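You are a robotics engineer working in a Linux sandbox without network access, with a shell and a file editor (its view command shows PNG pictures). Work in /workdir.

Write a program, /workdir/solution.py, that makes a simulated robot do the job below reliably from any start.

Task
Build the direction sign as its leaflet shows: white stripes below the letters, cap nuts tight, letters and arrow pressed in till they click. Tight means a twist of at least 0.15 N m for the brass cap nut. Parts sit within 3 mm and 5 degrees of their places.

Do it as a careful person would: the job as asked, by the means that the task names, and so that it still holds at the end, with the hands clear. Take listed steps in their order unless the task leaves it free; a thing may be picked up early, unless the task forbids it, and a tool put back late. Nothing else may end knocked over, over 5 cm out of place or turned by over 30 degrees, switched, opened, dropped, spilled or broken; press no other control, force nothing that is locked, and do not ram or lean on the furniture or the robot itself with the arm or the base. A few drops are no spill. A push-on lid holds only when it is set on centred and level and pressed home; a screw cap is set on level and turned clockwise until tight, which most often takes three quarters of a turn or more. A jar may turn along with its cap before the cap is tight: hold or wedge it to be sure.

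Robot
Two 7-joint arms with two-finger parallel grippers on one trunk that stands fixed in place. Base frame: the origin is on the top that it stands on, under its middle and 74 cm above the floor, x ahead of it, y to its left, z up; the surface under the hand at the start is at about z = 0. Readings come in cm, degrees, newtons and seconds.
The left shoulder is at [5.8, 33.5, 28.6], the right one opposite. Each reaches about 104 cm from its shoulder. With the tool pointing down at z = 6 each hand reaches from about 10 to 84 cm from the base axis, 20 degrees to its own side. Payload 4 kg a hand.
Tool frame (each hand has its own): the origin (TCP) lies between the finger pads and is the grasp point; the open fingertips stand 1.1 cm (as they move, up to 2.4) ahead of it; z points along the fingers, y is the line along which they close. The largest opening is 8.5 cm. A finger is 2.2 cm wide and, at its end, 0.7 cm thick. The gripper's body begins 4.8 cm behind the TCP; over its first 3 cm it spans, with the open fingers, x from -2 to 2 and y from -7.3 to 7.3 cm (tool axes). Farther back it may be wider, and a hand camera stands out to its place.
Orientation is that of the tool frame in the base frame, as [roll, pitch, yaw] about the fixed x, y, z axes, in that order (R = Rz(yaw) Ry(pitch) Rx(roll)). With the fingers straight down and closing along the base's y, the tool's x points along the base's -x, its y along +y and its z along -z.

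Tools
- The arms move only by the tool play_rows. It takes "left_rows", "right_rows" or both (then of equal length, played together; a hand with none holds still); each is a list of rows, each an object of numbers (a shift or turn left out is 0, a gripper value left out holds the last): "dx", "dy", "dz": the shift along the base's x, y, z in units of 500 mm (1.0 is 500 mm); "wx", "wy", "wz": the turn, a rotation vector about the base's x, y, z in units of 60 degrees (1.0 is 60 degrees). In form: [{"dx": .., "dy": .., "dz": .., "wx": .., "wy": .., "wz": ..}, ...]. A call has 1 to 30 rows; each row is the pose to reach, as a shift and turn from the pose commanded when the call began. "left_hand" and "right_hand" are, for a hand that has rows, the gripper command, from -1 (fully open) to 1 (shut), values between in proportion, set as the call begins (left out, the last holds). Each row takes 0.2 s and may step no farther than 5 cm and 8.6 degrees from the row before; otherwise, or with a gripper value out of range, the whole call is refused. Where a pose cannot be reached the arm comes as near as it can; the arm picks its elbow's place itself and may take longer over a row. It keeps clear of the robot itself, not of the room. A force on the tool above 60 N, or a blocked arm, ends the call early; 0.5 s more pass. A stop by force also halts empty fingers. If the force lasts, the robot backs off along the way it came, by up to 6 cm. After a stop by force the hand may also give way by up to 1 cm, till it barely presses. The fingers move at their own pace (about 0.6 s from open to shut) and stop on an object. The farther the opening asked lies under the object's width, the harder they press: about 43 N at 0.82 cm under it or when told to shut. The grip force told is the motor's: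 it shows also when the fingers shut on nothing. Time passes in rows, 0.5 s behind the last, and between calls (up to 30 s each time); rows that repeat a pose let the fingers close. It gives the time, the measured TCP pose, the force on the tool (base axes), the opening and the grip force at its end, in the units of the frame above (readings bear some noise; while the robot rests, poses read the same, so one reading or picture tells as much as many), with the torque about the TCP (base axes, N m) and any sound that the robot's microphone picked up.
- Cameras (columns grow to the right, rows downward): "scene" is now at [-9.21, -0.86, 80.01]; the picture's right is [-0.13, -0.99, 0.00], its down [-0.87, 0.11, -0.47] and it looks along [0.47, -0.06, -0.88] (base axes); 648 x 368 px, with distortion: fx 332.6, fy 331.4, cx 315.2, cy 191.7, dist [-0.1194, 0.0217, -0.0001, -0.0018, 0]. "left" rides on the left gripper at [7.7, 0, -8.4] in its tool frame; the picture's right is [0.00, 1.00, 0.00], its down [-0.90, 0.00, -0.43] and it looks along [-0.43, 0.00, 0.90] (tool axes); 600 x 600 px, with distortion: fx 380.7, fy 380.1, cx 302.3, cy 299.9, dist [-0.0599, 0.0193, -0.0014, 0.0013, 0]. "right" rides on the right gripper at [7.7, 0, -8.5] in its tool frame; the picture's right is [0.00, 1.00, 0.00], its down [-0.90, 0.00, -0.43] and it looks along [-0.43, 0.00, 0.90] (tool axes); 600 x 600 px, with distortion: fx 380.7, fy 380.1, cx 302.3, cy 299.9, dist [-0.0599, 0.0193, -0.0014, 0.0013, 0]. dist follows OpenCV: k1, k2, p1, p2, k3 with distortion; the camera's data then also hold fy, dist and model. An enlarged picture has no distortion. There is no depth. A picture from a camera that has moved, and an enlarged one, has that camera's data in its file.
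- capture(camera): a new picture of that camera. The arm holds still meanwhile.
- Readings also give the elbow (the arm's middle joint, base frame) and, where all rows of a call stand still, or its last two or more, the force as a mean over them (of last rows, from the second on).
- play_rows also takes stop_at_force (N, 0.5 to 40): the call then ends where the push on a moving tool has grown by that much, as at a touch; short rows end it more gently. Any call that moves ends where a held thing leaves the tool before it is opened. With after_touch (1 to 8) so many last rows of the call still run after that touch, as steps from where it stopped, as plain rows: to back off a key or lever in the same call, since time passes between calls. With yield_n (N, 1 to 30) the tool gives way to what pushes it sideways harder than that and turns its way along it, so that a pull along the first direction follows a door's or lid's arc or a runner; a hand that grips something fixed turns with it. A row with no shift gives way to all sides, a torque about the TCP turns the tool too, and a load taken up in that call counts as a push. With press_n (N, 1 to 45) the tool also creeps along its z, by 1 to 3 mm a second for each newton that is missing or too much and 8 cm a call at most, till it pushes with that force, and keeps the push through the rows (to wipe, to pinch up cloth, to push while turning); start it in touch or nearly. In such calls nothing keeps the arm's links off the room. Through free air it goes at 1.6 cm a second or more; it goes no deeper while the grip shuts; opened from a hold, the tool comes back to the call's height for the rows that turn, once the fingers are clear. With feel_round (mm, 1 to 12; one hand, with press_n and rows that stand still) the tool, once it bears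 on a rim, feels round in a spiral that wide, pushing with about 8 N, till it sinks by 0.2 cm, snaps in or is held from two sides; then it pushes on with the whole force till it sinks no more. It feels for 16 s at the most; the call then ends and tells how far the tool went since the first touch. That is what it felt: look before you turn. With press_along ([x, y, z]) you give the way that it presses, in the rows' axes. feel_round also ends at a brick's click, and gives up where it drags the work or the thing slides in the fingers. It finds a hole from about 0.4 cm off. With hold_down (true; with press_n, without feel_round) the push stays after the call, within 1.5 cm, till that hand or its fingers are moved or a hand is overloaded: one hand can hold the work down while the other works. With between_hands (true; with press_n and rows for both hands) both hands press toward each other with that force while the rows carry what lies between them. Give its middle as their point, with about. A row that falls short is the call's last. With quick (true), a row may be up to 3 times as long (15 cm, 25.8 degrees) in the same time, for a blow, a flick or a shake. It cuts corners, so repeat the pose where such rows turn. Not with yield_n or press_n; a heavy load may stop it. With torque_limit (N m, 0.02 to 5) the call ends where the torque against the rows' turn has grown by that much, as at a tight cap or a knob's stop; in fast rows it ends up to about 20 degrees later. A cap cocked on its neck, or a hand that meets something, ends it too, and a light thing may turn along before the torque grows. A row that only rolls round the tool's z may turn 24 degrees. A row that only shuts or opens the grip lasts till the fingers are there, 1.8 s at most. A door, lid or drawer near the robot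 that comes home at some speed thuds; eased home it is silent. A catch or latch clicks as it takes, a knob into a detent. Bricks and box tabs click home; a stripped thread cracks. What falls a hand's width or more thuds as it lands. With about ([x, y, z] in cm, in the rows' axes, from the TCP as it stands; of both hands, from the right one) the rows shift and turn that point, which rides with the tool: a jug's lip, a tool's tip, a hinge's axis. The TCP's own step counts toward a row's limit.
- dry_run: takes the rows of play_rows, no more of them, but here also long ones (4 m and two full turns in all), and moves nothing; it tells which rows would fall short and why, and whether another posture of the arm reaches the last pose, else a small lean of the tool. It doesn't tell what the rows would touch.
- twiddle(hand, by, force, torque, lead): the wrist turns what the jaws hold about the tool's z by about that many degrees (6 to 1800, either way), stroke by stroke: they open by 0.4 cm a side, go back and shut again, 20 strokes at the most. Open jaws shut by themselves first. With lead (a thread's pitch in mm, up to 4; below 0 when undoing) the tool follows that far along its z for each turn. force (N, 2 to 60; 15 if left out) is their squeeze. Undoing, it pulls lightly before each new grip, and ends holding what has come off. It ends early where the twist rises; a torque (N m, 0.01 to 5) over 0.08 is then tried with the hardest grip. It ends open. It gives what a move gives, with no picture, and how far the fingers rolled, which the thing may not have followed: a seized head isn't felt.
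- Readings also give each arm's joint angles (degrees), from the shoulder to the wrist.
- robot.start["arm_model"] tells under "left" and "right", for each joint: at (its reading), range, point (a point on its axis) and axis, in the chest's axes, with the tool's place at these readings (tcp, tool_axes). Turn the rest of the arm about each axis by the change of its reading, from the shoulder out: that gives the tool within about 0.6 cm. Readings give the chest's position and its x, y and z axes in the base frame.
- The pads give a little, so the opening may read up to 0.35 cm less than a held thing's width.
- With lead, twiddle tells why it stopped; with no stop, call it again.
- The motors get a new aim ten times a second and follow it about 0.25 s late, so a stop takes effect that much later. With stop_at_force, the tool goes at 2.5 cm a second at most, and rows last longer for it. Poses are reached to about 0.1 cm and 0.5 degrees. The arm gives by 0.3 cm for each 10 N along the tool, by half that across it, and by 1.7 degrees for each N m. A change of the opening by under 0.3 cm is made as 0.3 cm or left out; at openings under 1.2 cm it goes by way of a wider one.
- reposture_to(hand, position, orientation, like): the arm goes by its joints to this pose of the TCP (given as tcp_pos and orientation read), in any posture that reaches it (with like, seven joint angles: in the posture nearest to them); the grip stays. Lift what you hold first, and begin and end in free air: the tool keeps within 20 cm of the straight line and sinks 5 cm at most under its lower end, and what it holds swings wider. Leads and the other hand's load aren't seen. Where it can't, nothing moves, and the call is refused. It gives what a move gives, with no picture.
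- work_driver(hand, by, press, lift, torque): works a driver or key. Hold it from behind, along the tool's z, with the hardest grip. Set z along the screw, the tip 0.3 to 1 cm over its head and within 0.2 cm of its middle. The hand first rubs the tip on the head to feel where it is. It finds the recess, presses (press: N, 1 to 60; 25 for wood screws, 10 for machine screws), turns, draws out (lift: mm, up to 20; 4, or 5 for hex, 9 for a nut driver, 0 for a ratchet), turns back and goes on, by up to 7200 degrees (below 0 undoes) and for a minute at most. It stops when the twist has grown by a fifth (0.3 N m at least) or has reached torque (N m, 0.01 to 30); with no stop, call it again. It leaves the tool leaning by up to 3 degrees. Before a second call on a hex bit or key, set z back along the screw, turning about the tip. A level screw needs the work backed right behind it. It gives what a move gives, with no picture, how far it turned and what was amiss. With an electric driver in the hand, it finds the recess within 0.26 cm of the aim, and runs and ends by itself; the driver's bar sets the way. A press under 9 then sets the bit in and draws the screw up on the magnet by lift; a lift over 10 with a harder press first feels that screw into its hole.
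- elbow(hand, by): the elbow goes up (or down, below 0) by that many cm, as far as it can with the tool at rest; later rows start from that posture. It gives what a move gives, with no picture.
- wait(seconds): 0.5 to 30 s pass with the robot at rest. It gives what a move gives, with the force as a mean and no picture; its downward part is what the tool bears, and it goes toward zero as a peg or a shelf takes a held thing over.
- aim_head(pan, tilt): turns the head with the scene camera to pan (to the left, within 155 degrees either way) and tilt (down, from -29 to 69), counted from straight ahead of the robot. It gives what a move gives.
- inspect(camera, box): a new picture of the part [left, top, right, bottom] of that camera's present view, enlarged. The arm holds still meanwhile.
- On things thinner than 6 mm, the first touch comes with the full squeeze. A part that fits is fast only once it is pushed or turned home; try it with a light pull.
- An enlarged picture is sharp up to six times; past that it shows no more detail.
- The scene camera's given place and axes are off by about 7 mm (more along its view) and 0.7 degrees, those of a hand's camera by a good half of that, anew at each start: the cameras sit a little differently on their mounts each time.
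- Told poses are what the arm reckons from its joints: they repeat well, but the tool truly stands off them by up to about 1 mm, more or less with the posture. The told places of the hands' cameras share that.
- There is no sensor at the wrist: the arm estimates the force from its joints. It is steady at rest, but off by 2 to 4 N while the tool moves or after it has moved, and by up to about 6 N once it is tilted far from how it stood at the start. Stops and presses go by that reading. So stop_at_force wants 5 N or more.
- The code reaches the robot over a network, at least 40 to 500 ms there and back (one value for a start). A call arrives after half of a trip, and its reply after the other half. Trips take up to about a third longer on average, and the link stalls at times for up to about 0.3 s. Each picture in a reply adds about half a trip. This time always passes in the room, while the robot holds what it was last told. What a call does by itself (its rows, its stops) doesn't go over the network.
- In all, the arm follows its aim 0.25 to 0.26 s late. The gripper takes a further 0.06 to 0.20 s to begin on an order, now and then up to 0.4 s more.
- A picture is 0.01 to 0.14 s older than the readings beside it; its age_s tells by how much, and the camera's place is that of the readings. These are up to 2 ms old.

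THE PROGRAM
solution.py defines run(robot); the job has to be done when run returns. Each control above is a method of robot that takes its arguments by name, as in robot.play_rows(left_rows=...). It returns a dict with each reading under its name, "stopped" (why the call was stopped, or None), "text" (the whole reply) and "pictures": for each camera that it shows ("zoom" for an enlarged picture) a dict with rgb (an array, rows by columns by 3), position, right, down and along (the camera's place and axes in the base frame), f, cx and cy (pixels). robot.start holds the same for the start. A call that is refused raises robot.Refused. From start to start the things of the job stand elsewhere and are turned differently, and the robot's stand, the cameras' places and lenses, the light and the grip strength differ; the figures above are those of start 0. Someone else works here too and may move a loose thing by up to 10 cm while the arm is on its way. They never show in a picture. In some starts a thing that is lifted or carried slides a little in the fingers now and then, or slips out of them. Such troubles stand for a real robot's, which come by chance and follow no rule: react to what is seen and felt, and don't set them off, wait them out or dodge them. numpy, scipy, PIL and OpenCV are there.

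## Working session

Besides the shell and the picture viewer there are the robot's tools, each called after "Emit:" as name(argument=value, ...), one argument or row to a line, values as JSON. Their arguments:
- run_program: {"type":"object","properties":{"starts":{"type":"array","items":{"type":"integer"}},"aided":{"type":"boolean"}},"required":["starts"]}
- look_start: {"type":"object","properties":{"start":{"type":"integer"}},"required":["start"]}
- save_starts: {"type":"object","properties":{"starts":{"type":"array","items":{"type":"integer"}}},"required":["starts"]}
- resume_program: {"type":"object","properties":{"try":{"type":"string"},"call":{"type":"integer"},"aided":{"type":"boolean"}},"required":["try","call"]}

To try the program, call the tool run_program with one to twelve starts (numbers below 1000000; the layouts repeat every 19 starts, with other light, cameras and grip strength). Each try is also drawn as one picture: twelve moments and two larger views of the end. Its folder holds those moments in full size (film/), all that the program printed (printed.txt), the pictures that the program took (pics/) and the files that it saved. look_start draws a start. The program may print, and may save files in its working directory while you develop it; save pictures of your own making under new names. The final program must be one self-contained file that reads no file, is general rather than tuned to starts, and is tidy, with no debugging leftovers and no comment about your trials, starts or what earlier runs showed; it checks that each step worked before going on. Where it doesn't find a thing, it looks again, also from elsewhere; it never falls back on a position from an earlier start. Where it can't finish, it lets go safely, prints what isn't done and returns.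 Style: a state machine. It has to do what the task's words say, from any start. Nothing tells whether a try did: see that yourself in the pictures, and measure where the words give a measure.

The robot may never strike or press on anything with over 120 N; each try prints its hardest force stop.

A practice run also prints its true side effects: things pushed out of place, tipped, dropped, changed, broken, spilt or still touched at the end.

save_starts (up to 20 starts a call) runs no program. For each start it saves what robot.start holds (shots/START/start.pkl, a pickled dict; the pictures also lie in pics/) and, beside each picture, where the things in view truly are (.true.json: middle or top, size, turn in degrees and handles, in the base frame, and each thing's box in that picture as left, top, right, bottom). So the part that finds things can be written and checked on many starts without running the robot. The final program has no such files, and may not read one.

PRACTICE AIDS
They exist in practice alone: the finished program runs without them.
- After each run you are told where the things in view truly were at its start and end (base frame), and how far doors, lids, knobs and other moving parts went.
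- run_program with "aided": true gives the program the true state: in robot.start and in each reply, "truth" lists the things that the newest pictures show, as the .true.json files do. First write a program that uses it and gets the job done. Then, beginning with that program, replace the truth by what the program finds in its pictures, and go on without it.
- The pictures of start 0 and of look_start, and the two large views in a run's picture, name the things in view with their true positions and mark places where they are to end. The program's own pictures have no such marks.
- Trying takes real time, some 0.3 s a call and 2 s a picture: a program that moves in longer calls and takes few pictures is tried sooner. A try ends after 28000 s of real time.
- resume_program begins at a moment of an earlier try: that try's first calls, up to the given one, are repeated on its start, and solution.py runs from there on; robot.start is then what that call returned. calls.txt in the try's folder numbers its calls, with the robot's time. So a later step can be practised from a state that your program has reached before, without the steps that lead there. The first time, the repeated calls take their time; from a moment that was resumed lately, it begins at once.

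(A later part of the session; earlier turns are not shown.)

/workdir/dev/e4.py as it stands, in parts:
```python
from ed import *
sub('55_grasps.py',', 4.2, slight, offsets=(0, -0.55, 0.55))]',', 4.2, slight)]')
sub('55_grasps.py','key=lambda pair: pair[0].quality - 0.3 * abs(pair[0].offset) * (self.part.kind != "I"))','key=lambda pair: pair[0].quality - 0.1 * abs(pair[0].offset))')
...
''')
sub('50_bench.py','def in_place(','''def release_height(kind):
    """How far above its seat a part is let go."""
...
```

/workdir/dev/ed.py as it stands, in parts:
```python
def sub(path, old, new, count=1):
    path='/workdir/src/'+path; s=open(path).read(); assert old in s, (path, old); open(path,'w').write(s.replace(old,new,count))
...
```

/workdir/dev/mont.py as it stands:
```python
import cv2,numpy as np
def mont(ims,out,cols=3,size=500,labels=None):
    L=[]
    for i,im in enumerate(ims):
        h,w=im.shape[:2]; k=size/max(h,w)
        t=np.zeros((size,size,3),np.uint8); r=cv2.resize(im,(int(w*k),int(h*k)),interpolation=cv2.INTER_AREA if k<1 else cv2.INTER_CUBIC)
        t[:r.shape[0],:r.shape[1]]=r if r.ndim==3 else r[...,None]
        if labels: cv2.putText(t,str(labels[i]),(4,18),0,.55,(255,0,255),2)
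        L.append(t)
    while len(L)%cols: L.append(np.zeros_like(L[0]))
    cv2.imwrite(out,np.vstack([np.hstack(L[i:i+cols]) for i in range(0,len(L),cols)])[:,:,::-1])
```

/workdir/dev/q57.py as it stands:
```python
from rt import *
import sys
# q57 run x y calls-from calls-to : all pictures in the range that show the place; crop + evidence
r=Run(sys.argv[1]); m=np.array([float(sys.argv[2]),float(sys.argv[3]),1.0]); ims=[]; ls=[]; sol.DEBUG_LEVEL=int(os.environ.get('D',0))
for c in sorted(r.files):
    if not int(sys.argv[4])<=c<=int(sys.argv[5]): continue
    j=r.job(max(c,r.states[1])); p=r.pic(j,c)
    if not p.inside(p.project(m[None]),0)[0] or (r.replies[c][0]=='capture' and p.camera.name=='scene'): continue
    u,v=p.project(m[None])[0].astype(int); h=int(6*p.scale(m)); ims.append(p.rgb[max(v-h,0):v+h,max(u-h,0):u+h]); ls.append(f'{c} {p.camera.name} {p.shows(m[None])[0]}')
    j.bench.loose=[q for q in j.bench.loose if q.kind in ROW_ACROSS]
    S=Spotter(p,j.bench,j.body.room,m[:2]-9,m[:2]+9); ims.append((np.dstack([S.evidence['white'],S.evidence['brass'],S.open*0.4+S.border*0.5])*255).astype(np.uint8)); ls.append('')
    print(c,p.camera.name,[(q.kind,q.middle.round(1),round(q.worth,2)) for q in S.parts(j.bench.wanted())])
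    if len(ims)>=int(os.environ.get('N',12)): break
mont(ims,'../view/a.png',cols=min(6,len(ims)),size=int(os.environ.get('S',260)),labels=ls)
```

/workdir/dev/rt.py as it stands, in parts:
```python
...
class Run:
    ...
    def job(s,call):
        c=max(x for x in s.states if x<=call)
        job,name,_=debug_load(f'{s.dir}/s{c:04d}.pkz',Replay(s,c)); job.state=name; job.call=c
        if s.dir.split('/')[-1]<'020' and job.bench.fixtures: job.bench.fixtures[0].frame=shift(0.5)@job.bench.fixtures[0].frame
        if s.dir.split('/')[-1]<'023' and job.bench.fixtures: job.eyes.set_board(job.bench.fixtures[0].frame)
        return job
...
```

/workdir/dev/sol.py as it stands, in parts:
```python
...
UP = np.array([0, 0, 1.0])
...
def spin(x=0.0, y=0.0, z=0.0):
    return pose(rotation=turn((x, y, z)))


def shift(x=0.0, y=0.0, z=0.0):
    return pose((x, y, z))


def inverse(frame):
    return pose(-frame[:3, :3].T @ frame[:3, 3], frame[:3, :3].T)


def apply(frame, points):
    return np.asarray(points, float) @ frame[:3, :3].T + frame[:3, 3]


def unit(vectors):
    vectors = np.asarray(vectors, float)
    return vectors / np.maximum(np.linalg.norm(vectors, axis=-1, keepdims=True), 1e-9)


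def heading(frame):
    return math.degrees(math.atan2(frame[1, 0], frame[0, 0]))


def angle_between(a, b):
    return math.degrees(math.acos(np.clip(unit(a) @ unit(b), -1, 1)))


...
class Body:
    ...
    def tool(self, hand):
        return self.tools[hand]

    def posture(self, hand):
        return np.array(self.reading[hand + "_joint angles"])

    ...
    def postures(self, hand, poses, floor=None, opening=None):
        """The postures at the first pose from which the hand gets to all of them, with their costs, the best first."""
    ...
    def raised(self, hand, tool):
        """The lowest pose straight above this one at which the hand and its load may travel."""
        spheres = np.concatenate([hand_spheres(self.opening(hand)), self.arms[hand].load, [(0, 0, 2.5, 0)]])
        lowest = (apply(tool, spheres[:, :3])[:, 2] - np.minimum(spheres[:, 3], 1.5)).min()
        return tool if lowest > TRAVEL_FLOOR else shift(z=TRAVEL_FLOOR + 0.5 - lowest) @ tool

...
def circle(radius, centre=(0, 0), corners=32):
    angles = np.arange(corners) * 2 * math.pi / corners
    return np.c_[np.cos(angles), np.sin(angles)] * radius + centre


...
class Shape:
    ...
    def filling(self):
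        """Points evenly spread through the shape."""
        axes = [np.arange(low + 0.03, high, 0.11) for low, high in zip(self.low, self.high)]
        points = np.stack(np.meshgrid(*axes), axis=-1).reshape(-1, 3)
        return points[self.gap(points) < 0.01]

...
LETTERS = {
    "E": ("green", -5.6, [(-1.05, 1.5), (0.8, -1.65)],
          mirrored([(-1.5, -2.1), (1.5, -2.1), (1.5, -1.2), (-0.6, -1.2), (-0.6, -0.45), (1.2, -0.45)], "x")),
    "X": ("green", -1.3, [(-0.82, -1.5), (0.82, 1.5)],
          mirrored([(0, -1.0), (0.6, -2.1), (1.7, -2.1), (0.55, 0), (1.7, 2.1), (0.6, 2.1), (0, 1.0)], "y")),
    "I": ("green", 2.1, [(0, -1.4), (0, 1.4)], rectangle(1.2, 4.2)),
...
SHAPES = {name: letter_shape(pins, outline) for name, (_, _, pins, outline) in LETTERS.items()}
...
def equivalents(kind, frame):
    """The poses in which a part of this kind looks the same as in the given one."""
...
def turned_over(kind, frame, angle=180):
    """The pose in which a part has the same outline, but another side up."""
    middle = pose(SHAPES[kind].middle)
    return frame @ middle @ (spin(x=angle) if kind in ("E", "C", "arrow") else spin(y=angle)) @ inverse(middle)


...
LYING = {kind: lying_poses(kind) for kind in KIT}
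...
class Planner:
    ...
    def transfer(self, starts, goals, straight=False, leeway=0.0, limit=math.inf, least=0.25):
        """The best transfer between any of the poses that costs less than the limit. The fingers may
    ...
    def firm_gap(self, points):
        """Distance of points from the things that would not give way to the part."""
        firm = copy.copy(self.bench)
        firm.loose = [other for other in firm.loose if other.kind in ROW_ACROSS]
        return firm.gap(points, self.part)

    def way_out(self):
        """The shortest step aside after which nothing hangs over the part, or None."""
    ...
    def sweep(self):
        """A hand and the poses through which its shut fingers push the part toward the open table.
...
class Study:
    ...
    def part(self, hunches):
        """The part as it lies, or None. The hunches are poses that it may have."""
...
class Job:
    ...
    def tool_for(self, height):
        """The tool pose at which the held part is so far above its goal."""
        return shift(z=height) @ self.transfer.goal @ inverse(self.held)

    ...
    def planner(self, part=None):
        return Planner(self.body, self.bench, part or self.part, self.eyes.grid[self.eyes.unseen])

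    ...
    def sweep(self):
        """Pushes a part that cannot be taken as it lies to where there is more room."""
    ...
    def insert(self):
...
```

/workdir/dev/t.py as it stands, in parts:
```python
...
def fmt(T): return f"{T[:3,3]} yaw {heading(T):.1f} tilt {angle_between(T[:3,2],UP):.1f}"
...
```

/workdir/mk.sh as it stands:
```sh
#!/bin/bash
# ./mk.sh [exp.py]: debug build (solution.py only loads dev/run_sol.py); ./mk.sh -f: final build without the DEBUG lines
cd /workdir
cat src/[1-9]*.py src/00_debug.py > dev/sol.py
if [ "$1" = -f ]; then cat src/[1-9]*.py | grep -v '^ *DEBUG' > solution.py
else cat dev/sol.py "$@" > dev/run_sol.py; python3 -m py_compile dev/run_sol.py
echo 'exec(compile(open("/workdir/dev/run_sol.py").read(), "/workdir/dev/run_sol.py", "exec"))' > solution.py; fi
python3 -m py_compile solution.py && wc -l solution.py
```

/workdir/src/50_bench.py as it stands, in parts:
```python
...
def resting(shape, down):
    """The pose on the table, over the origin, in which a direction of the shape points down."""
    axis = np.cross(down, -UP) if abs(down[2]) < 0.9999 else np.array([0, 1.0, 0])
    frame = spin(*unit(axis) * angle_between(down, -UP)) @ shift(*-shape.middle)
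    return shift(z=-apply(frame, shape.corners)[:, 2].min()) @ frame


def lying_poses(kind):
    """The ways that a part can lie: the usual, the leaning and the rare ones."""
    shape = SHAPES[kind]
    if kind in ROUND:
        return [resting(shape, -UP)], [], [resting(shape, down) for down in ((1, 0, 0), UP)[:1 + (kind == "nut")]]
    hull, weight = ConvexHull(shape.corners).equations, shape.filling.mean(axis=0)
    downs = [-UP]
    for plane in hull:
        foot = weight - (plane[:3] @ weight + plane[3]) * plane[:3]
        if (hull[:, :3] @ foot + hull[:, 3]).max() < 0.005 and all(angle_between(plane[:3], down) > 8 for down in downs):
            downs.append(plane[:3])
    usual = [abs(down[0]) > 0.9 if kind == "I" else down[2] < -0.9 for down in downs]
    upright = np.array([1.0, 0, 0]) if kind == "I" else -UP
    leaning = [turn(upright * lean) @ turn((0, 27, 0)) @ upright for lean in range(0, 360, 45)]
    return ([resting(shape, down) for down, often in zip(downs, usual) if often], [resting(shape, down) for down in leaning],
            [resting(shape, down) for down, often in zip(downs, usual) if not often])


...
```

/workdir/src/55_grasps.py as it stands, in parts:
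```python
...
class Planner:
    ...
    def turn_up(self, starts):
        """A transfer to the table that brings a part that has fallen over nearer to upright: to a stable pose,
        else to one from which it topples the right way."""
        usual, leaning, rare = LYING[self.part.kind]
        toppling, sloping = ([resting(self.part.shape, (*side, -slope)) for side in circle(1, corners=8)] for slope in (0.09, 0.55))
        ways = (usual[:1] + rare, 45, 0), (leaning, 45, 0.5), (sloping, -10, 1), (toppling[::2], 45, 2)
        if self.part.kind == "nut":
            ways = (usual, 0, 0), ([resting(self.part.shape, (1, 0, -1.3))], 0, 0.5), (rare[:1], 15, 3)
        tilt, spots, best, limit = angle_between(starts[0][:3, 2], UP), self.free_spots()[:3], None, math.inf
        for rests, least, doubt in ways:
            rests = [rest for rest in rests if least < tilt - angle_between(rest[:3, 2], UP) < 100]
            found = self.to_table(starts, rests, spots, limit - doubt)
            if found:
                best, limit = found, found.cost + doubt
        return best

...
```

View /workdir/view/a.png

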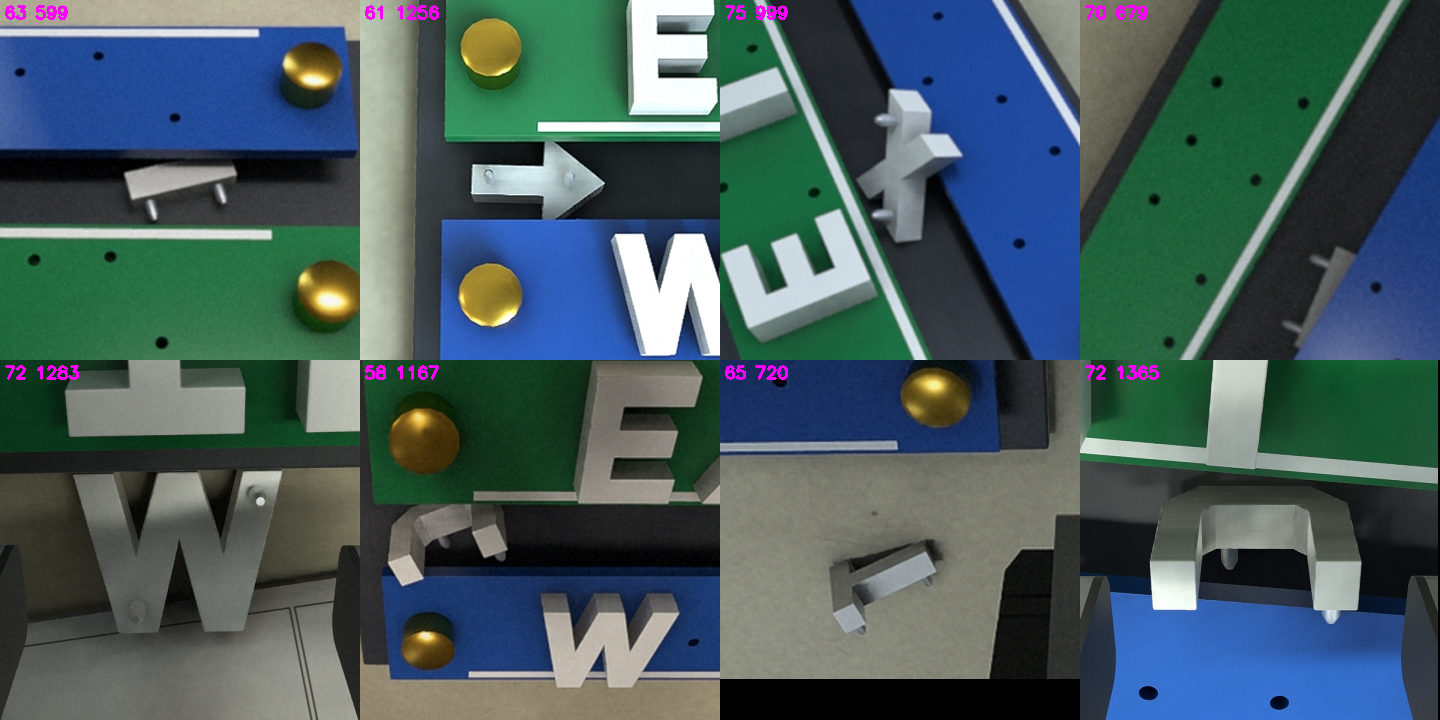

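```bash
cd /workdir/dev && cat q23.py; cat > q62.py <<'EOF'
from t import *
def settled(shape, down):
    corners = shape.corners - shape.filling.mean(axis=0)
    for _ in range(300):
        lowest = corners[(corners @ down).argmax()]
        down = unit(down - 0.015 * unit(lowest - (lowest @ down) * down + 1e-9))
    return down
for k in LETTERS:
    if k=='I': continue
    sh=SHAPES[k]
    print(k,'rare',[(-w[2,:3]).round(1).tolist() for w in LYING[k][2]])
    for slope in (0.09,0.55,0.8,1.0):
        print('   slope',slope,[round(angle_between(settled(sh,unit(np.array([*side,-slope]))),-UP)) for side in circle(1,corners=8)])
print(circle(1,corners=8).round(1).tolist())
EOF
python3 q62.py
```

```text
from rt import *
import sys
sol.DEBUG_LEVEL=0
rng=np.random.default_rng(1)
r=Run('021_start13'); j=r.job(783); b=j.body
def chain(p):
    out=[]; t0=time.time()
    for k in range(5):
        pl=Planner(b,j.bench,p,np.zeros((0,3)))
        try:
            tr,final=pl.plan([j.bench.plate.frame@s for s in seats(p.kind)][:1],p.kind=='nut',0.57*(p.kind=='I'))
            if tr is None:
                h,path=pl.sweep(); out.append(f"sweep {(path[-1]-path[1])[:2,3].round()} lean {angle_between(path[1][:3,2],-UP):.0f}"); p.frame=shift(*(path[-1]-path[1])[:2,3]*0.9)@p.frame
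                if p.frame[2,2]<0.5 and k>0: break
                continue
        except Trouble as e: out.append('!!'+str(e)); break
        out.append(f"{'F' if final else round(angle_between(tr.goal[:3,2],UP))}:w{tr.grasp.width}a{tr.grasp.angle}q{tr.grasp.quality:.2f}")
        if final: break
        p.frame=tr.goal
        if 20<angle_between(p.frame[:3,2],UP)<40: p.frame=shift(*p.middle[:2])@LYING[p.kind][0][0]
    return out,round(time.time()-t0)
if sys.argv[1]=='C0': print(chain(j.bench.of_kind('C')[0]))
else:
  j.bench.loose=[]; built=list(j.bench.built)
  for kind in sys.argv[1:]:
    j.bench.built=[p for p in built if ORDER.index(p.kind)<ORDER.index(kind)]
    for w in LYING[kind][2]:
        p=Part(kind,shift(rng.uniform(16,20),rng.uniform(-22,-18))@spin(z=rng.uniform(0,360))@w); j.bench.loose=[p]
        print(kind,round(angle_between(w[:3,2],UP)),w[2,:2].round(1),*chain(p),flush=True)
E rare [[-0.0, -0.9, -0.4], [-0.9, -0.0, -0.4], [-0.0, -1.0, -0.0], [-1.0, -0.0, -0.0], [1.0, -0.0, -0.0], [-0.0, 1.0, -0.0], [0.0, -0.0, 1.0]]
   slope 0.09 [90, 90, 90, 90, 90, 90, 90, 90]
   slope 0.55 [24, 18, 18, 67, 67, 20, 21, 18]
   slope 0.8 [19, 19, 19, 67, 67, 21, 21, 18]
   slope 1.0 [19, 18, 19, 21, 21, 21, 20, 19]
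X rare [[-0.0, 1.0, -0.0], [1.0, -0.0, -0.0], [0.0, -0.0, 1.0], [-0.0, -1.0, -0.0], [-1.0, -0.0, -0.0]]
   slope 0.09 [90, 90, 90, 90, 90, 90, 90, 90]
   slope 0.55 [18, 18, 18, 18, 18, 18, 18, 18]
   slope 0.8 [18, 18, 18, 18, 18, 18, 18, 18]
   slope 1.0 [18, 18, 18, 18, 18, 19, 19, 18]
T rare [[0.8, -0.3, -0.6], [-0.8, -0.3, -0.6], [-0.0, 0.9, -0.4], [0.9, -0.3, -0.0], [-0.0, -1.0, -0.0], [-0.0, 1.0, -0.0], [0.0, -0.0, 1.0], [-0.9, -0.3, -0.0]]
   slope 0.09 [90, 90, 90, 90, 90, 90, 90, 90]
   slope 0.55 [56, 18, 67, 53, 56, 56, 18, 56]
   slope 0.8 [18, 18, 18, 53, 53, 56, 17, 56]
   slope 1.0 [18, 18, 18, 18, 53, 53, 18, 18]
W rare [[-0.9, -0.2, -0.4], [0.0, -0.0, 1.0], [-0.0, 1.0, -0.0], [1.0, -0.2, -0.0], [-1.0, -0.2, -0.0], [-0.0, -1.0, -0.0]]
   slope 0.09 [90, 90, 90, 90, 90, 90, 90, 90]
   slope 0.55 [12, 12, 12, 13, 19, 20, 19, 13]
   slope 0.8 [13, 12, 12, 13, 19, 19, 19, 12]
   slope 1.0 [13, 13, 13, 13, 20, 19, 19, 13]
C rare [[-0.5, -0.5, -0.7], [-0.9, -0.0, -0.4], [-0.3, 0.3, -0.9], [-0.7, -0.7, -0.0], [-0.0, -1.0, -0.0], [-1.0, -0.0, -0.0], [-0.7, 0.7, -0.0], [0.0, -0.0, 1.0], [1.0, -0.0, -0.0], [-0.0, 1.0, -0.0]]
   slope 0.09 [90, 90, 90, 90, 90, 91, 91, 90]
   slope 0.55 [15, 15, 27, 27, 67, 48, 15, 15]
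   slope 0.8 [15, 14, 27, 28, 67, 48, 15, 16]
   slope 1.0 [15, 14, 27, 27, 67, 16, 15, 15]
arrow rare [[-1.0, -0.0, -0.0], [-0.4, -0.9, 0.0], [0.6, -0.8, -0.0], [0.0, -0.0, 1.0], [0.6, 0.8, -0.0], [-0.4, 0.9, 0.0]]
   slope 0.09 [90, 90, 90, 90, 90, 90, 90, 90]
   slope 0.55 [1, 24, 23, 24, 0, 24, 23, 24]
   slope 0.8 [0, 23, 23, 24, 0, 24, 23, 23]
   slope 1.0 [0, 23, 23, 24, 0, 24, 23, 23]
[[1.0, 0.0], [0.7, 0.7], [0.0, 1.0], [-0.7, 0.7], [-1.0, 0.0], [-0.7, -0.7], [-0.0, -1.0], [0.7, -0.7]]
```

```bash
cd /workdir/dev && python3 - <<'EOF'
from ed import *
sub('50_bench.py','''def lying_poses(kind):''','''def toppled(shape, down):
    """The direction of a shape that points down once it has come to rest from a pose in which another one did."""
    corners = shape.corners - shape.filling.mean(axis=0)
    for _ in range(300):
        lowest = corners[(corners @ down).argmax()]
        down = unit(unit(down) - 0.015 * unit(np.cross(down, np.cross(lowest, down))))
    return down


def lying_poses(kind):''')
sub('55_grasps.py','''        toppling, sloping = ([resting(self.part.shape, (*side, -slope)) for side in circle(1, corners=8)] for slope in (0.09, 0.55))
        ways = (usual[:1] + rare, 45, 0), (leaning, 45, 0.5), (sloping, -10, 1), (toppling[::2], 45, 2)
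        if self.part.kind == "nut":
            ways = (usual, 0, 0), ([resting(self.part.shape, (1, 0, -1.3))], 0, 0.5), (rare[:1], 15, 3)
''','''        shape, sides = self.part.shape, circle(1, corners=8)
        sloping = [resting(shape, (*side, -0.55)) for side in sides if toppled(shape, np.r_[side, -0.55])[2] < -0.8]
        upended = [resting(shape, (*side, -0.09)) for side in sides[::2]]
        ways = (usual[:1] + rare, 45, 0), (leaning, 45, 0.5), (sloping, -10, 1), (upended, 45, 2)
        if self.part.kind == "nut":
            ways = (usual, 0, 0), ([resting(shape, (1, 0, -1.3))], 0, 0.5), (rare[:1], 15, 3)
''')
EOF
grep -n "def unit" -A3 ../src/10_geometry.py; cd .. && ./mk.sh >/dev/null; cd dev; (python3 q23.py C T E > /tmp/a.txt 2>&1 &) ; W=140 ./L 027_start65 707 760 "seen|studied|plan|sweep|TROUBLE|blob|lump" | head -24; D=3 python3 q57.py 027_start65 18.4 -20 707 720 | cut -c1-110 | head -50
```

```text
55:def unit(vectors):
56-    vectors = np.asarray(vectors, float)
57-    return vectors / np.maximum(np.linalg.norm(vectors, axis=-1, keepdims=True), 1e-9)
58-
[707 1385s] TROUBLE test drop [ 27.9 -21.8 13.5] 8.44
[710 1388s] seen left
[723 1419s] seen left ('T', [18.7, -19.8, 1.1], 0.32)
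[734 1445s] studied T [ 18.6 -19.7 1.7] [ 18.72 -19.82 1.12] 111 90 0.68 [173, 172, 170, 169, -7, -7]
[750 1463s] seen scene ('arrow', [53.4, 20.0, 1.4], 0.85)
[750 1463s] seen scene ('W', [39.7, 29.2, 1.6], 0.66) ('C', [30.5, 9.9, 1.6], 0.65)
[750 1463s] seen scene
[750 1463s] seen scene
[750 1463s] seen scene
[750 1463s] seen scene ('C', [18.2, -19.4, 1.6], 0.32)
[750 1463s] seen scene
[750 1463s] seen scene
[750 1463s] seen scene
[750 1463s] seen scene
[750 1463s] seen scene
[750 1463s] seen scene
[753 1476s] seen left
[757 1488s] seen right
[760 1493s] seen right
710 left []
  blob white [ 18.9 -20.3   1. ] 4.5
   judge T [ 18.1 -19.6   1.2] -130 18 0.24 0.51 2.46875
   judge arrow [ 18.  -19.6   1.3] 129 24 0.2 0.78 2.46875
   judge T [ 18.5 -19.9   1.2] 24 18 0.32 0.52 2.125
   judge T [ 17.2 -20.7   1.2] -76 18 0.29 0.78 2.546875
   judge arrow [ 18.5 -20.1   1.3] -54 24 0.28 0.57 2.578125
   judge T [ 18.4 -19.6   1.4] -131 0 0.26 0.46 2.203125
   judge T [ 18.1 -19.6   1.2] -128 18 0.26 0.5 2.46875
   judge T [ 18.1 -19.6   1.3] -127 21 0.29 0.5 2.515625
   judge T [ 18.4 -19.5   1.3] -129 33 0.28 0.49 2.578125
   judge T [ 19.3 -20.    2.1] -142 29 0.32 0.58 2.4375
   judge T [ 19.2 -19.9   1.8] -5 31 0.39 0.55 2.53125
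   judge arrow [ 18.3 -19.7   1.5] 127 33 0.32 0.79 2.5
   judge arrow [ 19.  -20.4   1.8] -40 23 0.3 0.61 2.5625
   judge T [ 18.4 -19.6   1.4] -131 0 0.26 0.46 2.203125
   judge T [ 18.1 -19.6   1.2] -128 18 0.26 0.5 2.46875
   judge T [ 18.1 -19.6   1.3] -127 21 0.29 0.5 2.515625
   judge T [ 18.7 -19.8   1.1] 111 90 0.82 1.0 2.5625
   judge T [ 18.7 -19.8   1.1] -69 90 0.63 0.82 2.4375
   judge T [ 21.8 -21.    2.1] 113 90 0.29 0.77 2.578125
   judge T [ 18.6 -20.1   1.3] 9 56 0.32 0.77 2.484375
   judge T [ 21.8 -21.4   2.1] -57 90 0.28 0.68 2.546875
   judge C [ 19.3 -19.9   1.9] 2 48 0.32 0.74 2.3125
   judge arrow [ 19.8 -20.5   1.6] -36 90 0.29 0.89 2.53125
   judge C [ 20.7 -20.7   1.6] 30 90 0.27 0.68 2.546875
   judge arrow [ 18.7 -19.6   1.6] 115 90 0.4 1.0 2.5625
   judge C [ 19.4 -20.4   1.9] -28 48 0.37 0.76 2.46875
  -> ('T', 0.33)
720 left [('T', array([ 18.7, -19.8,   1.1]), 0.33)]
```

```bash
cd /workdir/dev && W=130 ./L 027_start65 735 1040 "seen .* \(|studied|plan|sweep|TROUBLE|lump|==" | grep -v "seen scene" | head -40; cat /tmp/a.txt | cut -c1-170
```

```text
[839 1699s] studied T [ 53.6 -13.7 0.7] [ 54.58 -14.12 0.53] -160 2 0.27 [-135, -355, -363, -373, -531, -545]
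[839 1699s] studied T [53.6 -8.9 0.7] [ 54.58 -14.12 0.53] -160 2 0.27 [-135, -233, -287, -340, -355, -363]
[839 1699s] studied T [53.6 -4.1 0.8] [ 54.58 -14.12 0.53] -160 2 0.27 [-135, -233, -236, -287, -288, -332]
[839 1699s] studied T [53.6 0.5 0.7] [ 54.58 -14.12 0.53] -160 2 0.27 [-135, -192, -233, -236, -267, -277]
[839 1699s] studied T None [ 54.58 -14.12 0.53] -160 2 0.27 [-135, -192, -233, -236, -267, -277]
[944 1979s] studied T [ 1.4 -36. 1.5] [ 2.8 -35.94 1.28] -179 112 0.38 [-800, -867, -885, -919, -1025, -1025]
[944 1979s] studied T [ 1.7 -29.9 3.7] [ 3.45 -29.41 5.16] -135 95 0.33 [-48, -57, -59, -62, -88, -101]
[944 1979s] studied T None [ 3.45 -29.41 5.16] -135 95 0.33 [-48, -57, -59, -62, -88, -101]
[1029 2212s] seen left ('W', [32.1, -20.2, 5.7], 0.32)
[1039 2244s] TROUBLE no T was found [ 33.8 -19.4 19.7] 0.0
[1039 2244s] == recover left cpu 374
[1039 2244s] == choose left cpu 374
C 48 [0.5 0.5] ['F:w4.2a24q0.53'] 0
C 67 [0.9 0. ] ['0:w4.2a24q1.00', 'F:w4.2a0q0.83'] 2
C 28 [ 0.3 -0.3] ['F:w4.2a12q0.72'] 0
C 90 [0.7 0.7] ['61:w1.2a150q1.00', '0:w3.2a12q0.96', 'F:w4.2a0q0.83'] 5
C 90 [0. 1.] ['61:w3.2a62q1.00', '61:w3.2a62q1.00', '61:w3.2a62q1.00', '61:w3.2a62q1.00', '61:w3.2a62q1.00'] 12
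C 90 [1. 0.] ['27:w4.2a45q1.00', 'F:w4.2a0q0.83'] 3
```

```bash
cd /workdir/dev && W=170 ./L 027_start61 1246 1310 "studied|plan|sweep|TROUBLE|refined" | head -8; echo; W=170 ./L 027_start75 801 1040 "studied|plan|sweep|TROUBLE|refined|repost" | grep -v reposture | tail -12; echo; cat q36.py; sed -n '/def line/,/def covered/p' ../src/30_body.py
```

```text
[1246 2768s] TROUBLE test drop [35.5 1.9 11.2] 8.4
[1258 2790s] studied arrow [32.7 3.6 2.6] [32.61 3.58 1.83] -93 1 0.83 [268, 268, 83, 80, -451, -535]
[1258 2790s] plan arrow [32.6 3.6 1.8] left final [ 27.7 -12.5 3.6] 0 cost 2.3 grasp 5.2 0 0.0 0.45 0.83
[1269 2828s] studied arrow [32.7 3.6 2.7] [32.58 3.55 1.78] -92 0 0.81 [249, 113, 110, -484, -492, -706]
[1269 2828s] plan arrow [32.6 3.6 1.8] left final [ 27.7 -12.5 3.6] 0 cost 2.3 grasp 5.2 0 0.0 0.45 0.83
[1271 2847s] refined arrow [32.847 3.619 3.705] [ -0.07 0.26 3.12 179.93 3.92 -0.38] [0.84 0.37] [ -862. -1031. -1121. -192. -871. -871. -1018. -871.] 3 1 tilt 180
[1271 2847s] TROUBLE the arrow is not where it was [32.6 3.6 7.4] 6.05
[1272 2851s] plan arrow [32.6 3.6 1.8] left final [ 27.7 -12.5 3.6] 0 cost 2.3 grasp 5.2 0 0.0 0.45 0.83

[801 1881s] studied X [27.1 -5.7 4.2] [27.7 -5.7 3.28] -83 122 0.67 [136, 134, 134, 121, 118, 117]
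[801 1881s] TROUBLE the X is not in its seat [27.9 -6.5 18.9] 0.0
[989 2446s] studied X [27.2 -5. 4.5] [27.67 -5.72 3.24] -83 122 0.57 [156, 156, 154, -274, -283, -375]
[989 2446s] plan X [27.7 -5.7 3.2] left by way of [44.4 0.3 2.4] 122 cost 6.0 grasp 3.4 135 0.0 0.9 1.0
[1008 2515s] studied X [27.1 -5.9 4.1] [27.61 -5.8 3.34] -83 122 0.6 [-26, -28, -35, -40, -44, -44]
[1008 2515s] plan X [27.6 -5.8 3.3] left by way of [43.5 0. 1.8] 61 cost 6.6 grasp 3.4 90 0.0 0.85 1.0
[1010 2540s] refined X [27.623 -5.773 3.274] [-0.02 -0.07 0.02 -0.19 -0.39 -0.99] [0.85 0.8 ] [-179. -258. 26. -182.] 1 1 tilt 122
[1014 2548s] TROUBLE the left hand cannot get to its pose [25.7 -6.1 10.5] 3.37
[1019 2557s] plan X [27.7 -5.8 3.3] left by way of [43.5 0. 1.8] 61 cost 6.6 grasp 3.4 90 0.0 0.7 1.0
[1035 2610s] studied X [27. -6.1 4.2] [27.57 -6.04 3.29] -90 124 0.64 [71, 68, 61, 60, 57, 53]
[1035 2610s] plan X [27.6 -6. 3.3] left by way of [43.5 0. 1.8] 61 cost 6.6 grasp 3.4 90 0.0 0.7 1.0
[1038 2636s] refined X [27.559 -6.014 3.216] [-0.02 -0.06 0.05 -0.23 0.09 -0.17] [0.88 0.93] [-175. -266. 128. -197.] 1 1 tilt 124

from rt import *
import sys
# why is there no grasp?
r=Run(sys.argv[1]); job=r.job(int(sys.argv[2])); P=job.planner(); part=job.part
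print(job.state,part.kind,fmt(part.frame),[(q.kind,q.middle.round(1),round(q.worth,2)) for q in job.bench.loose if np.linalg.norm(q.middle-part.middle)<9])
print('board',fmt(job.bench.fixtures[0].frame),'plate',fmt(job.bench.plate.frame))
starts=equivalents(part.kind,part.frame)
for k,pinch in enumerate(PINCHES[part.kind]):
    for angle in pinch.angles:
        for frame,tilt,depths,key in P.options(starts,pinch,angle):
            g=max((Grasp(pinch,angle,o,d,0) for o,d in depths.items()),key=lambda g:g.quality)
            out=[]
            for hand in HANDS:
                for fl in (0,1):
                    t=frame@g.tool@spin(z=180*fl); sp=hand_spheres(g.width+FINGER_PLAY)
                    out.append('span' if job.body.arms[hand].span(t) is None else 'gap' if (P.gap(apply(t,sp[:,:3]))-sp[:,3]).min()<.2 else round(P.hand_fits(hand,t,g.width+FINGER_PLAY,0)[1],1))
            print(k,angle,'tilt',round(tilt),(frame@g.tool)[:3,2].round(2),'depth',round(g.depth,2),'q',round(g.quality,2),out)
    def line(self, hand, *poses, step=4.0, opening=None, **options):
        """Moves straight through the poses; returns why it stopped early, if it did."""
        return self.play(hand, subdivide(self.aims[hand], poses, step), opening, **options)

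    def move(self, hand, *poses, step=4.0, opening=None):
        """Moves straight through the poses, which have to be reached."""
        stopped = self.line(hand, *poses, step=step, opening=opening)
        if not stopped and distance(self.tool(hand), poses[-1]) > 0.4:
            self.aims[hand] = self.tool(hand)
            stopped = self.line(hand, poses[-1], step=step)
        if stopped or distance(self.tool(hand), poses[-1]) > 0.6:
            raise Trouble(f"the {hand} hand fell short of its pose: {stopped or 'out of reach'}")

    def trim(self, hand, target, within=0.04):
        """Takes out what is left sideways between the tool and a pose that it has nearly reached."""
        for _ in range(4):
            left = (target - self.tool(hand))[:2, 3]
            DEBUG("trim", left.round(3), level=2)
            if np.linalg.norm(left) < within:
                break
            self.play(hand, [shift(*0.6 * left) @ self.aims[hand]] * 2)
            self.aims[hand] = target

    def can_follow(self, hand, poses, floor=None):
        postures = self.arms[hand].follow(self.posture(hand), subdivide(self.tool(hand), poses))
        return postures is not None and postures[:, 5].min() > 0 and self.clearance(hand, postures, floor, False).min() > 0

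    def reposture(self, hand, posture, splits=3):
        """Goes to a posture by the joints; in shorter steps, if the tool swings wide or the robot refuses the whole one."""
        half_way, target = self.arms[hand].chain(np.array([(self.posture(hand) + posture) / 2, posture]))[2]
        angles = Rotation.from_matrix(target[:3, :3]).as_euler("xyz", degrees=True)
        try:
            if splits and distance(half_way, (self.tool(hand) + target) / 2) > 25:
                raise NoWay("the swing is too wide")
            reply = self.call("reposture_to", hand=hand, position=target[:3, 3].tolist(),
                              orientation=angles.tolist(), like=posture.tolist())
        except NoWay:
            DEBUG("refused", splits, self.posture(hand).round(), posture.round())
            if not splits:
                raise
            self.reposture(hand, (self.posture(hand) + posture) / 2, splits - 1)
            return self.reposture(hand, posture, splits - 1)
        if reply["stopped"]:
            raise Trouble(f"the {hand} arm was stopped: {reply['stopped']}")

    @staticmethod
    def between(first, second, step=3.0):
        return np.linspace(first, second, 2 + int(np.abs(second - first).max() / step))

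    def joint_path(self, hand, goal):
        """Postures to pass on a clear way to the goal posture."""
        start = self.posture(hand)
        least = min(0.0, *(self.clearance(hand, np.array([start, goal]), TRAVEL_FLOOR, False) - 0.1))

        def clear(first, second):
            return self.clearance(hand, self.between(first, second), TRAVEL_FLOOR, False).min() > least

        if clear(start, goal):
            return [goal]
        raised = np.array([0, -8, 0, -4, 0, 12, 0.0])
        own = np.array([1, 0, 0, 0, 0, 0, 1])
        vias = [(start + goal) / 2 + k * raised for k in (0.5, 1, 2)]
        for end in (start, goal, (start + goal) / 2):
            vias += [end + k * raised for k in (0.5, 1.5)] + [own * end + DRAWN_IN + k * raised for k in (0, 1.5)]
        for _ in range(60):
            middle = start + (goal - start) * self.random.uniform(size=7)
            vias.append(middle + self.random.uniform(0, 2.5) * raised + self.random.normal(size=7) * (20, 6, 15, 8, 10, 6, 25))
        vias = np.array(vias)
        vias = vias[(self.arms[hand].limit_room(vias) > 3) & (self.clearance(hand, vias, TRAVEL_FLOOR, False) > 0.5)]
        lengths = np.linalg.norm(vias - start, axis=1) + np.linalg.norm(vias - goal, axis=1)
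        leaving, arriving = [], []
        for via in vias[np.argsort(lengths)]:
            leaves, arrives = clear(start, via), clear(via, goal)
            if leaves and arrives:
                return [via, goal]
            leaving += [via] * bool(leaves)
            arriving += [via] * bool(arrives)
        for first in leaving[:8]:
            for second in arriving[:8]:
                if clear(first, second):
                    return [first, second, goal]
        raise NoWay(f"there is no clear way for the {hand} arm")

    def go_to_posture(self, hand, goal, opening=None):
        """Follows a clear joint path: by rows where the arm keeps to it by itself, else by its joints."""
        arm = self.arms[hand]
        for via in self.joint_path(hand, goal):
            tools = arm.chain(self.between(self.posture(hand), via, 0.5))[2]
            poses = [self.tool(hand)]
            for tool, ahead in zip(tools, tools[1:]):
                if distance(poses[-1], ahead) > 4.7 or np.linalg.norm(turn_vector(inverse(poses[-1]) @ ahead)) > 8.2:
                    poses.append(tool)
            start, *poses = poses + [tools[-1]]
            planned = self.clearance(hand, self.between(self.posture(hand), via), None, False).min()
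            postures = arm.follow(self.posture(hand), poses)
            if (postures is not None and arm.limit_room(postures).min() > min(8, arm.limit_room(self.posture(hand)))
                    and (np.abs(postures[-1] - via) < (35, 35, 35, 35, 60, 35, 60)).all() and postures[:, 5].min() > 0
                    and self.clearance(hand, postures, None, False).min() > min(planned - 0.2, 3.0)):
                stopped = self.line(hand, *poses, step=4.8, opening=opening)
                DEBUG("rows", hand, len(poses), "want", via.round(), "pred", postures[-1].round(), "got", self.posture(hand).round(), level=2)
                if stopped:
                    passed = np.argmin([distance(tool, self.tool(hand)) for tool in poses])
                    self.line(hand, *([start] + poses)[passed::-1][:2])
                    raise Trouble(f"the {hand} arm was stopped: {stopped}")
                if distance(self.tool(hand), poses[-1]) < 0.5:
                    continue
            DEBUG("reposture", hand, self.posture(hand).round(), via.round())
            self.reposture(hand, via)

    def raised(self, hand, tool):
        """The lowest pose straight above this one at which the hand and its load may travel."""
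        spheres = np.concatenate([hand_spheres(self.opening(hand)), self.arms[hand].load, [(0, 0, 2.5, 0)]])
        lowest = (apply(tool, spheres[:, :3])[:, 2] - np.minimum(spheres[:, 3], 1.5)).min()
        return tool if lowest > TRAVEL_FLOOR else shift(z=TRAVEL_FLOOR + 0.5 - lowest) @ tool

    def rise(self, hand):
        above = self.raised(hand, self.tool(hand))
        if distance(above, self.tool(hand)) > 0.1:
            self.move(hand, above, step=2.5)

    def park(self, hand):
        if hand not in self.parked:
            self.rise(hand)
            try:
                self.go_to_posture(hand, self.parking(hand))
            except NoWay:
                self.go_to_posture(hand, self.posture(hand) * (1, 0, 0, 0, 0, 0, 1) + DRAWN_IN)
                self.go_to_posture(hand, self.parking(hand))
            self.parked.add(hand)

    def travel(self, hand, target, then=(), opening=None):
        """Goes to a pose in free air, in a posture from which the poses in `then` can be reached."""
        self.park(HANDS[hand == "left"])
        self.parked.discard(hand)
        self.rise(hand)
        if opening is not None and opening < self.opening(hand) - 1:
            self.grip(hand, opening, 1)
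        above = self.raised(hand, target)
        poses = [above, target, *then]
        near = distance(self.tool(hand), above) < 15
        if not (near and self.can_follow(hand, poses) and self.can_follow(hand, [above], TRAVEL_FLOOR - 0.5)):
            self.take_up_posture(hand, poses, opening)
        self.move(hand, above, target, opening=opening)

    def take_up_posture(self, hand, poses, opening):
        """Goes to the first of the poses in one of the postures that reach them all."""
        for posture, _ in self.postures(hand, poses)[:4]:
            with contextlib.suppress(NoWay):
                self.go_to_posture(hand, posture, opening)
                if not self.can_follow(hand, poses):
                    self.reposture(hand, posture)
                return
        raise NoWay(f"the {hand} hand cannot get to its pose")

    def picture(self, name, box=None):
        """A picture, or an enlarged part of it, with what the robot and the leaflet cover in it."""
        if box is None:
            data = self.robot.capture(camera=name)["pictures"][name]
        else:
            data = self.robot.inspect(camera=name, box=[int(v) for v in box])["pictures"]["zoom"]
        picture = Picture(self.cameras[name], data)
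        if name in HANDS:
            picture.levers = self.arms[name].levers(self.posture(name))
            self.tools[name] = self.arm_error(name) @ picture.told @ inverse(picture.camera.mount)
        return self.covered(picture)

    def foreseen(self, hand, tool, posture):
        """A stand-in for the picture that a hand camera would take with the other arm parked."""
        picture = copy.copy(self.cameras[hand].first)
        picture.told = tool @ self.cameras[hand].mount
        other = HANDS[hand == "left"]
        return self.covered(picture, {hand: posture, other: self.parking(other)}, tool)

    def covered(self, picture, postures=None, tool=None):
```

```bash
cd /workdir/dev && sed -n '136,/def line/p' ../src/30_body.py
```

```text
    def postures(self, hand, poses, floor=None, opening=None):
        """The postures at the first pose from which the hand gets to all of them, with their costs, the best first."""
        arm = self.arms[hand]
        postures, swivels = arm.postures_for(poses[0])
        costs, reached = np.abs(swivels) / 25, np.ones(len(postures), bool)
        later = postures
        for target in poses:
            if not reached.any():
                return []
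            later, there = arm.settle(later, target)
            clearance, room = self.clearance(hand, later, floor, opening=opening), arm.limit_room(later)
            floor = None
            reached &= there & (clearance > 0) & (room > 2)
            strain = np.maximum(12 - room, 0) / 4 + np.maximum(20 - later[:, 5], 0) / 10
            costs += (strain + np.maximum(1.5 - clearance, 0) / 2) / len(poses)
        return [(postures[k], costs[k]) for k in np.argsort(costs) if reached[k]]

    def reach(self, hand, poses, floor=None, opening=None):
        return next(iter(self.postures(hand, poses, floor, opening)), (None, math.inf))

    def play(self, hand, poses, opening=None, **options):
        """Plays tool poses as rows; returns why it stopped early, if it did."""
        for first in range(0, len(poses), 30):
            start, error, rows = self.aims[hand], self.arm_error(hand), []
            for target in poses[first:first + 30]:
                offset = (target[:3, 3] - start[:3, 3]) / 50
                twist = turn_vector(target[:3, :3] @ start[:3, :3].T) / 60
                rows.append(dict(zip(("dx", "dy", "dz", "wx", "wy", "wz"), map(float, (*offset, *twist)))))
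            if opening is not None:
                options[hand + "_hand"] = float(np.clip(1 - 2 * opening / FULL_OPENING, -1, 1))
            stopped = self.call("play_rows", **{hand + "_rows": rows}, **options)["stopped"]
            target = self.arm_error(hand) @ inverse(error) @ target
            lag = twist_between(target, self.tool(hand))
            if "press_n" in options:
                self.aims[hand] = pose(-ARM_GIVE * self.force(hand)[2] * UP) @ self.tool(hand)
            elif stopped or np.linalg.norm(lag[:3]) > 2.5:
                self.aims[hand] = self.tool(hand)
            else:
                self.aims[hand] = twisted(target, 0.3 * lag)
            if stopped:
                return stopped
        return None

    def grip(self, hand, opening, rows=3):
        self.play(hand, [self.aims[hand]] * rows, opening)
        return self.opening(hand)

    def rest(self, hand):
        self.play(hand, [self.aims[hand]] * 2)

    def line(self, hand, *poses, step=4.0, opening=None, **options):
```

```bash
cd /workdir/dev && cat > /tmp/q.py <<'EOF'
import sys; sys.path.insert(0,'/workdir/dev')
from rt import *
r=Run('027_start75'); j=r.job(1014); print(j.state,j.call); 
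j=r.job([s for s in r.states if s<=1014][-2]) if j.state=='recover' and False else j
b=j.body; h=j.hand
target=j.tool_for(3); above=b.raised(h,target); poses=[above,target,j.tool_for(0)]
print(fmt(b.tool(h)),b.posture(h)); 
for p in poses: print(fmt(p),p[:3,2].round(2))
P=b.postures(h,poses); print(len(P),[(p.round(),round(c,1)) for p,c in P[:3]])
for k in range(3): print(k,len(b.postures(h,poses[k:k+1])))
b.arms[h].load=np.zeros((0,4)); print('no load',len(b.postures(h,poses)),len(b.postures(h,poses,opening=4.2)))
t=j.tool_for(0); print(len(b.postures(h,[t@shift(z=-4),shift(z=6)@t,t],opening=4.2)), len(b.postures(h,[shift(z=6)@t,t],opening=4.2)))
EOF
python3 /tmp/q.py; W=170 ./L 027_start75 1010 1019 | head -14
```

```text
recover 1014
[25.679 -6.12  10.5  ] yaw -173.4 tilt 147.9 [ 55.9  44.7 -44.5 110.   68.4  69.9  33.7]
[42.256  0.    10.57 ] yaw -0.0 tilt 151.2 [ 0.48 -0.   -0.88]
[42.256  0.     8.299] yaw -0.0 tilt 151.2 [ 0.48 -0.   -0.88]
[42.256  0.     5.299] yaw -0.0 tilt 151.2 [ 0.48 -0.   -0.88]
0 []
0 10
1 10
2 0
no load 10 10
9 10
[1010 2540s] refined X [27.623 -5.773 3.274] [-0.02 -0.07 0.02 -0.19 -0.39 -0.99] [0.85 0.8 ] [-179. -258. 26. -182.] 1 1 tilt 122
[1013 2546s] gripped 3.4 41.1 [-2.4 -0.6 -1. ] [ 0.009 -0.039 0.023 0.1 -0.154 -0.043]
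[1014 2548s] == put_down X left cpu 418
[1014 2548s] TROUBLE the left hand cannot get to its pose [25.7 -6.1 10.5] 3.37
[1014 2548s] == recover X left cpu 418
[1015 2549s] == put_back X left cpu 418
[1019 2557s] == choose X left cpu 418
[1019 2557s] plan X [27.7 -5.8 3.3] left by way of [43.5 0. 1.8] 61 cost 6.6 grasp 3.4 90 0.0 0.7 1.0
[1019 2557s] == look X left cpu 420
```

```bash
cd /workdir/dev && W=170 ./L 027_start63 590 615 "studied|plan|sweep|TROUBLE|refined" | head; cat > q63.py <<'EOF'
from rt import *
import sys
# q63 run call [flip]: way_out / transfer / sweep diagnostics for the current part
sol.DEBUG_LEVEL=0
r=Run(sys.argv[1]); j=r.job(int(sys.argv[2])); part=j.part
if len(sys.argv)>3: part.frame=turned_over(part.kind,part.frame)
P=j.planner(part); rel=inverse(j.bench.plate.frame)@part.frame
pts=apply(part.frame,part.shape.edges[:,:3]); lo=apply(rel,part.shape.corners)
print(j.state,part.kind,'rel',fmt(rel),lo.min(axis=0),lo.max(axis=0),'gap',P.firm_gap(pts).min().round(2))
print('way_out',P.way_out()); starts=equivalents(part.kind,part.frame); t=P.transfer(starts,starts,least=0.15); print('grasp',t and (t.grasp.width,t.grasp.angle,t.grasp.quality))
room = min(0.1, P.firm_gap(pts + 0.3 * UP).min() - 0.1)
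ways=np.pad(circle(1, corners=16), ((0, 0), (0, 1))) @ spin(z=-heading(j.bench.plate.frame))[:3, :3]
print('room',room,[round(P.firm_gap(pts+0.3*UP+np.linspace(1,7,7)[:,None,None]*w).min(),2) for w in ways])
try: h,path=P.sweep(); print('sweep',h,apply(inverse(j.bench.plate.frame),np.array([path[1][:3,3],path[-1][:3,3]])),path[1][:3,2])
except Trouble as e: print(e)
EOF
python3 q63.py 027_start63 614; python3 q63.py 027_start61 1269 flip; python3 q63.py 027_start72 1283; sed -n '/"finger"/,+3p' ../src/40_shapes.py | cut -c1-220; grep -n "ROW_ACROSS =\|STUD_ALONG\b.*=\|SLAT_" ../src/40_shapes.py | head -5 | cut -c1-200
```

```text
[602 1287s] studied I [20.5 -7.6 2.7] [19.8 -6.55 1.84] -158 91 0.71 [58, 57, -86, -160, -290, -303]
[614 1332s] studied I [20.1 -7. 2.3] [19.82 -6.58 1.82] 21 0 0.76 [109, 108, 107, 40, 38, -15]
[614 1332s] == sweep I left cpu 170
[614 1332s] TROUBLE the I can be neither taken nor pushed from where it lies [ 20.3 -11.6 19.6] 0.0
look I rel [-7.39  -1.171  1.294] yaw 104.8 tilt 0.3 [-9.575 -2.288  0.493] [-5.206 -0.049  2.497] gap -0.51
way_out [0. 0. 0.]
grasp None
room -0.38733433051269417 [-0.31, -0.31, -0.31, -0.3, -0.29, -0.61, -0.4, -0.28, -0.28, -0.42, -0.41, -0.29, -0.29, -0.29, -0.3, -0.3]
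the I can be neither taken nor pushed from where it lies
take arrow rel [-10.43    0.19    2.364] yaw -1.6 tilt 179.6 [-13.046  -1.714   1.146] [-7.824  2.087  3.172] gap 0.07
way_out None
grasp (5.2, 180, 0.9166666666666666)
room 0.1 [0.32, -0.28, -0.28, -0.29, -0.34, -0.64, -0.74, -0.28, 0.33, -0.29, -0.54, -0.53, -0.36, -0.3, -0.3, -0.29]
sweep left [[-15.231   0.186   3.952]
 [ -7.631   0.186   3.966]] [ 0. -0. -1.]
recover W rel [ 4.977 10.767  1.71 ] yaw -0.6 tilt 164.5 [ 2.366  8.715 -0.053] [ 7.589 13.128  2.897] gap -0.22
way_out [0. 0. 0.]
grasp None
room -0.21000000000000002 [-0.11, 0.18, 0.25, 0.25, 0.25, 0.25, 0.25, 0.18, -0.11, -0.54, -0.54, -0.54, -0.54, -0.54, -0.58, -0.54]
the W can be neither taken nor pushed from where it lies
132:PLATE_TOP, STUD_TOP, BARREL_HEIGHT, SLAT_THICKNESS = 1.2, 4.3, 1.8, 0.6
135:STUD_ALONG, ROW_ACROSS = 12.2, {"green": 4.5, "blue": -4.5}
162:    return Shape(Prism(rectangle(28, 5.8), 0, SLAT_THICKNESS, 0.4, marks))
187:    stripe=Shape(Prism(STRIPE, SLAT_THICKNESS - 0.1, SLAT_THICKNESS, 1.0)),
```

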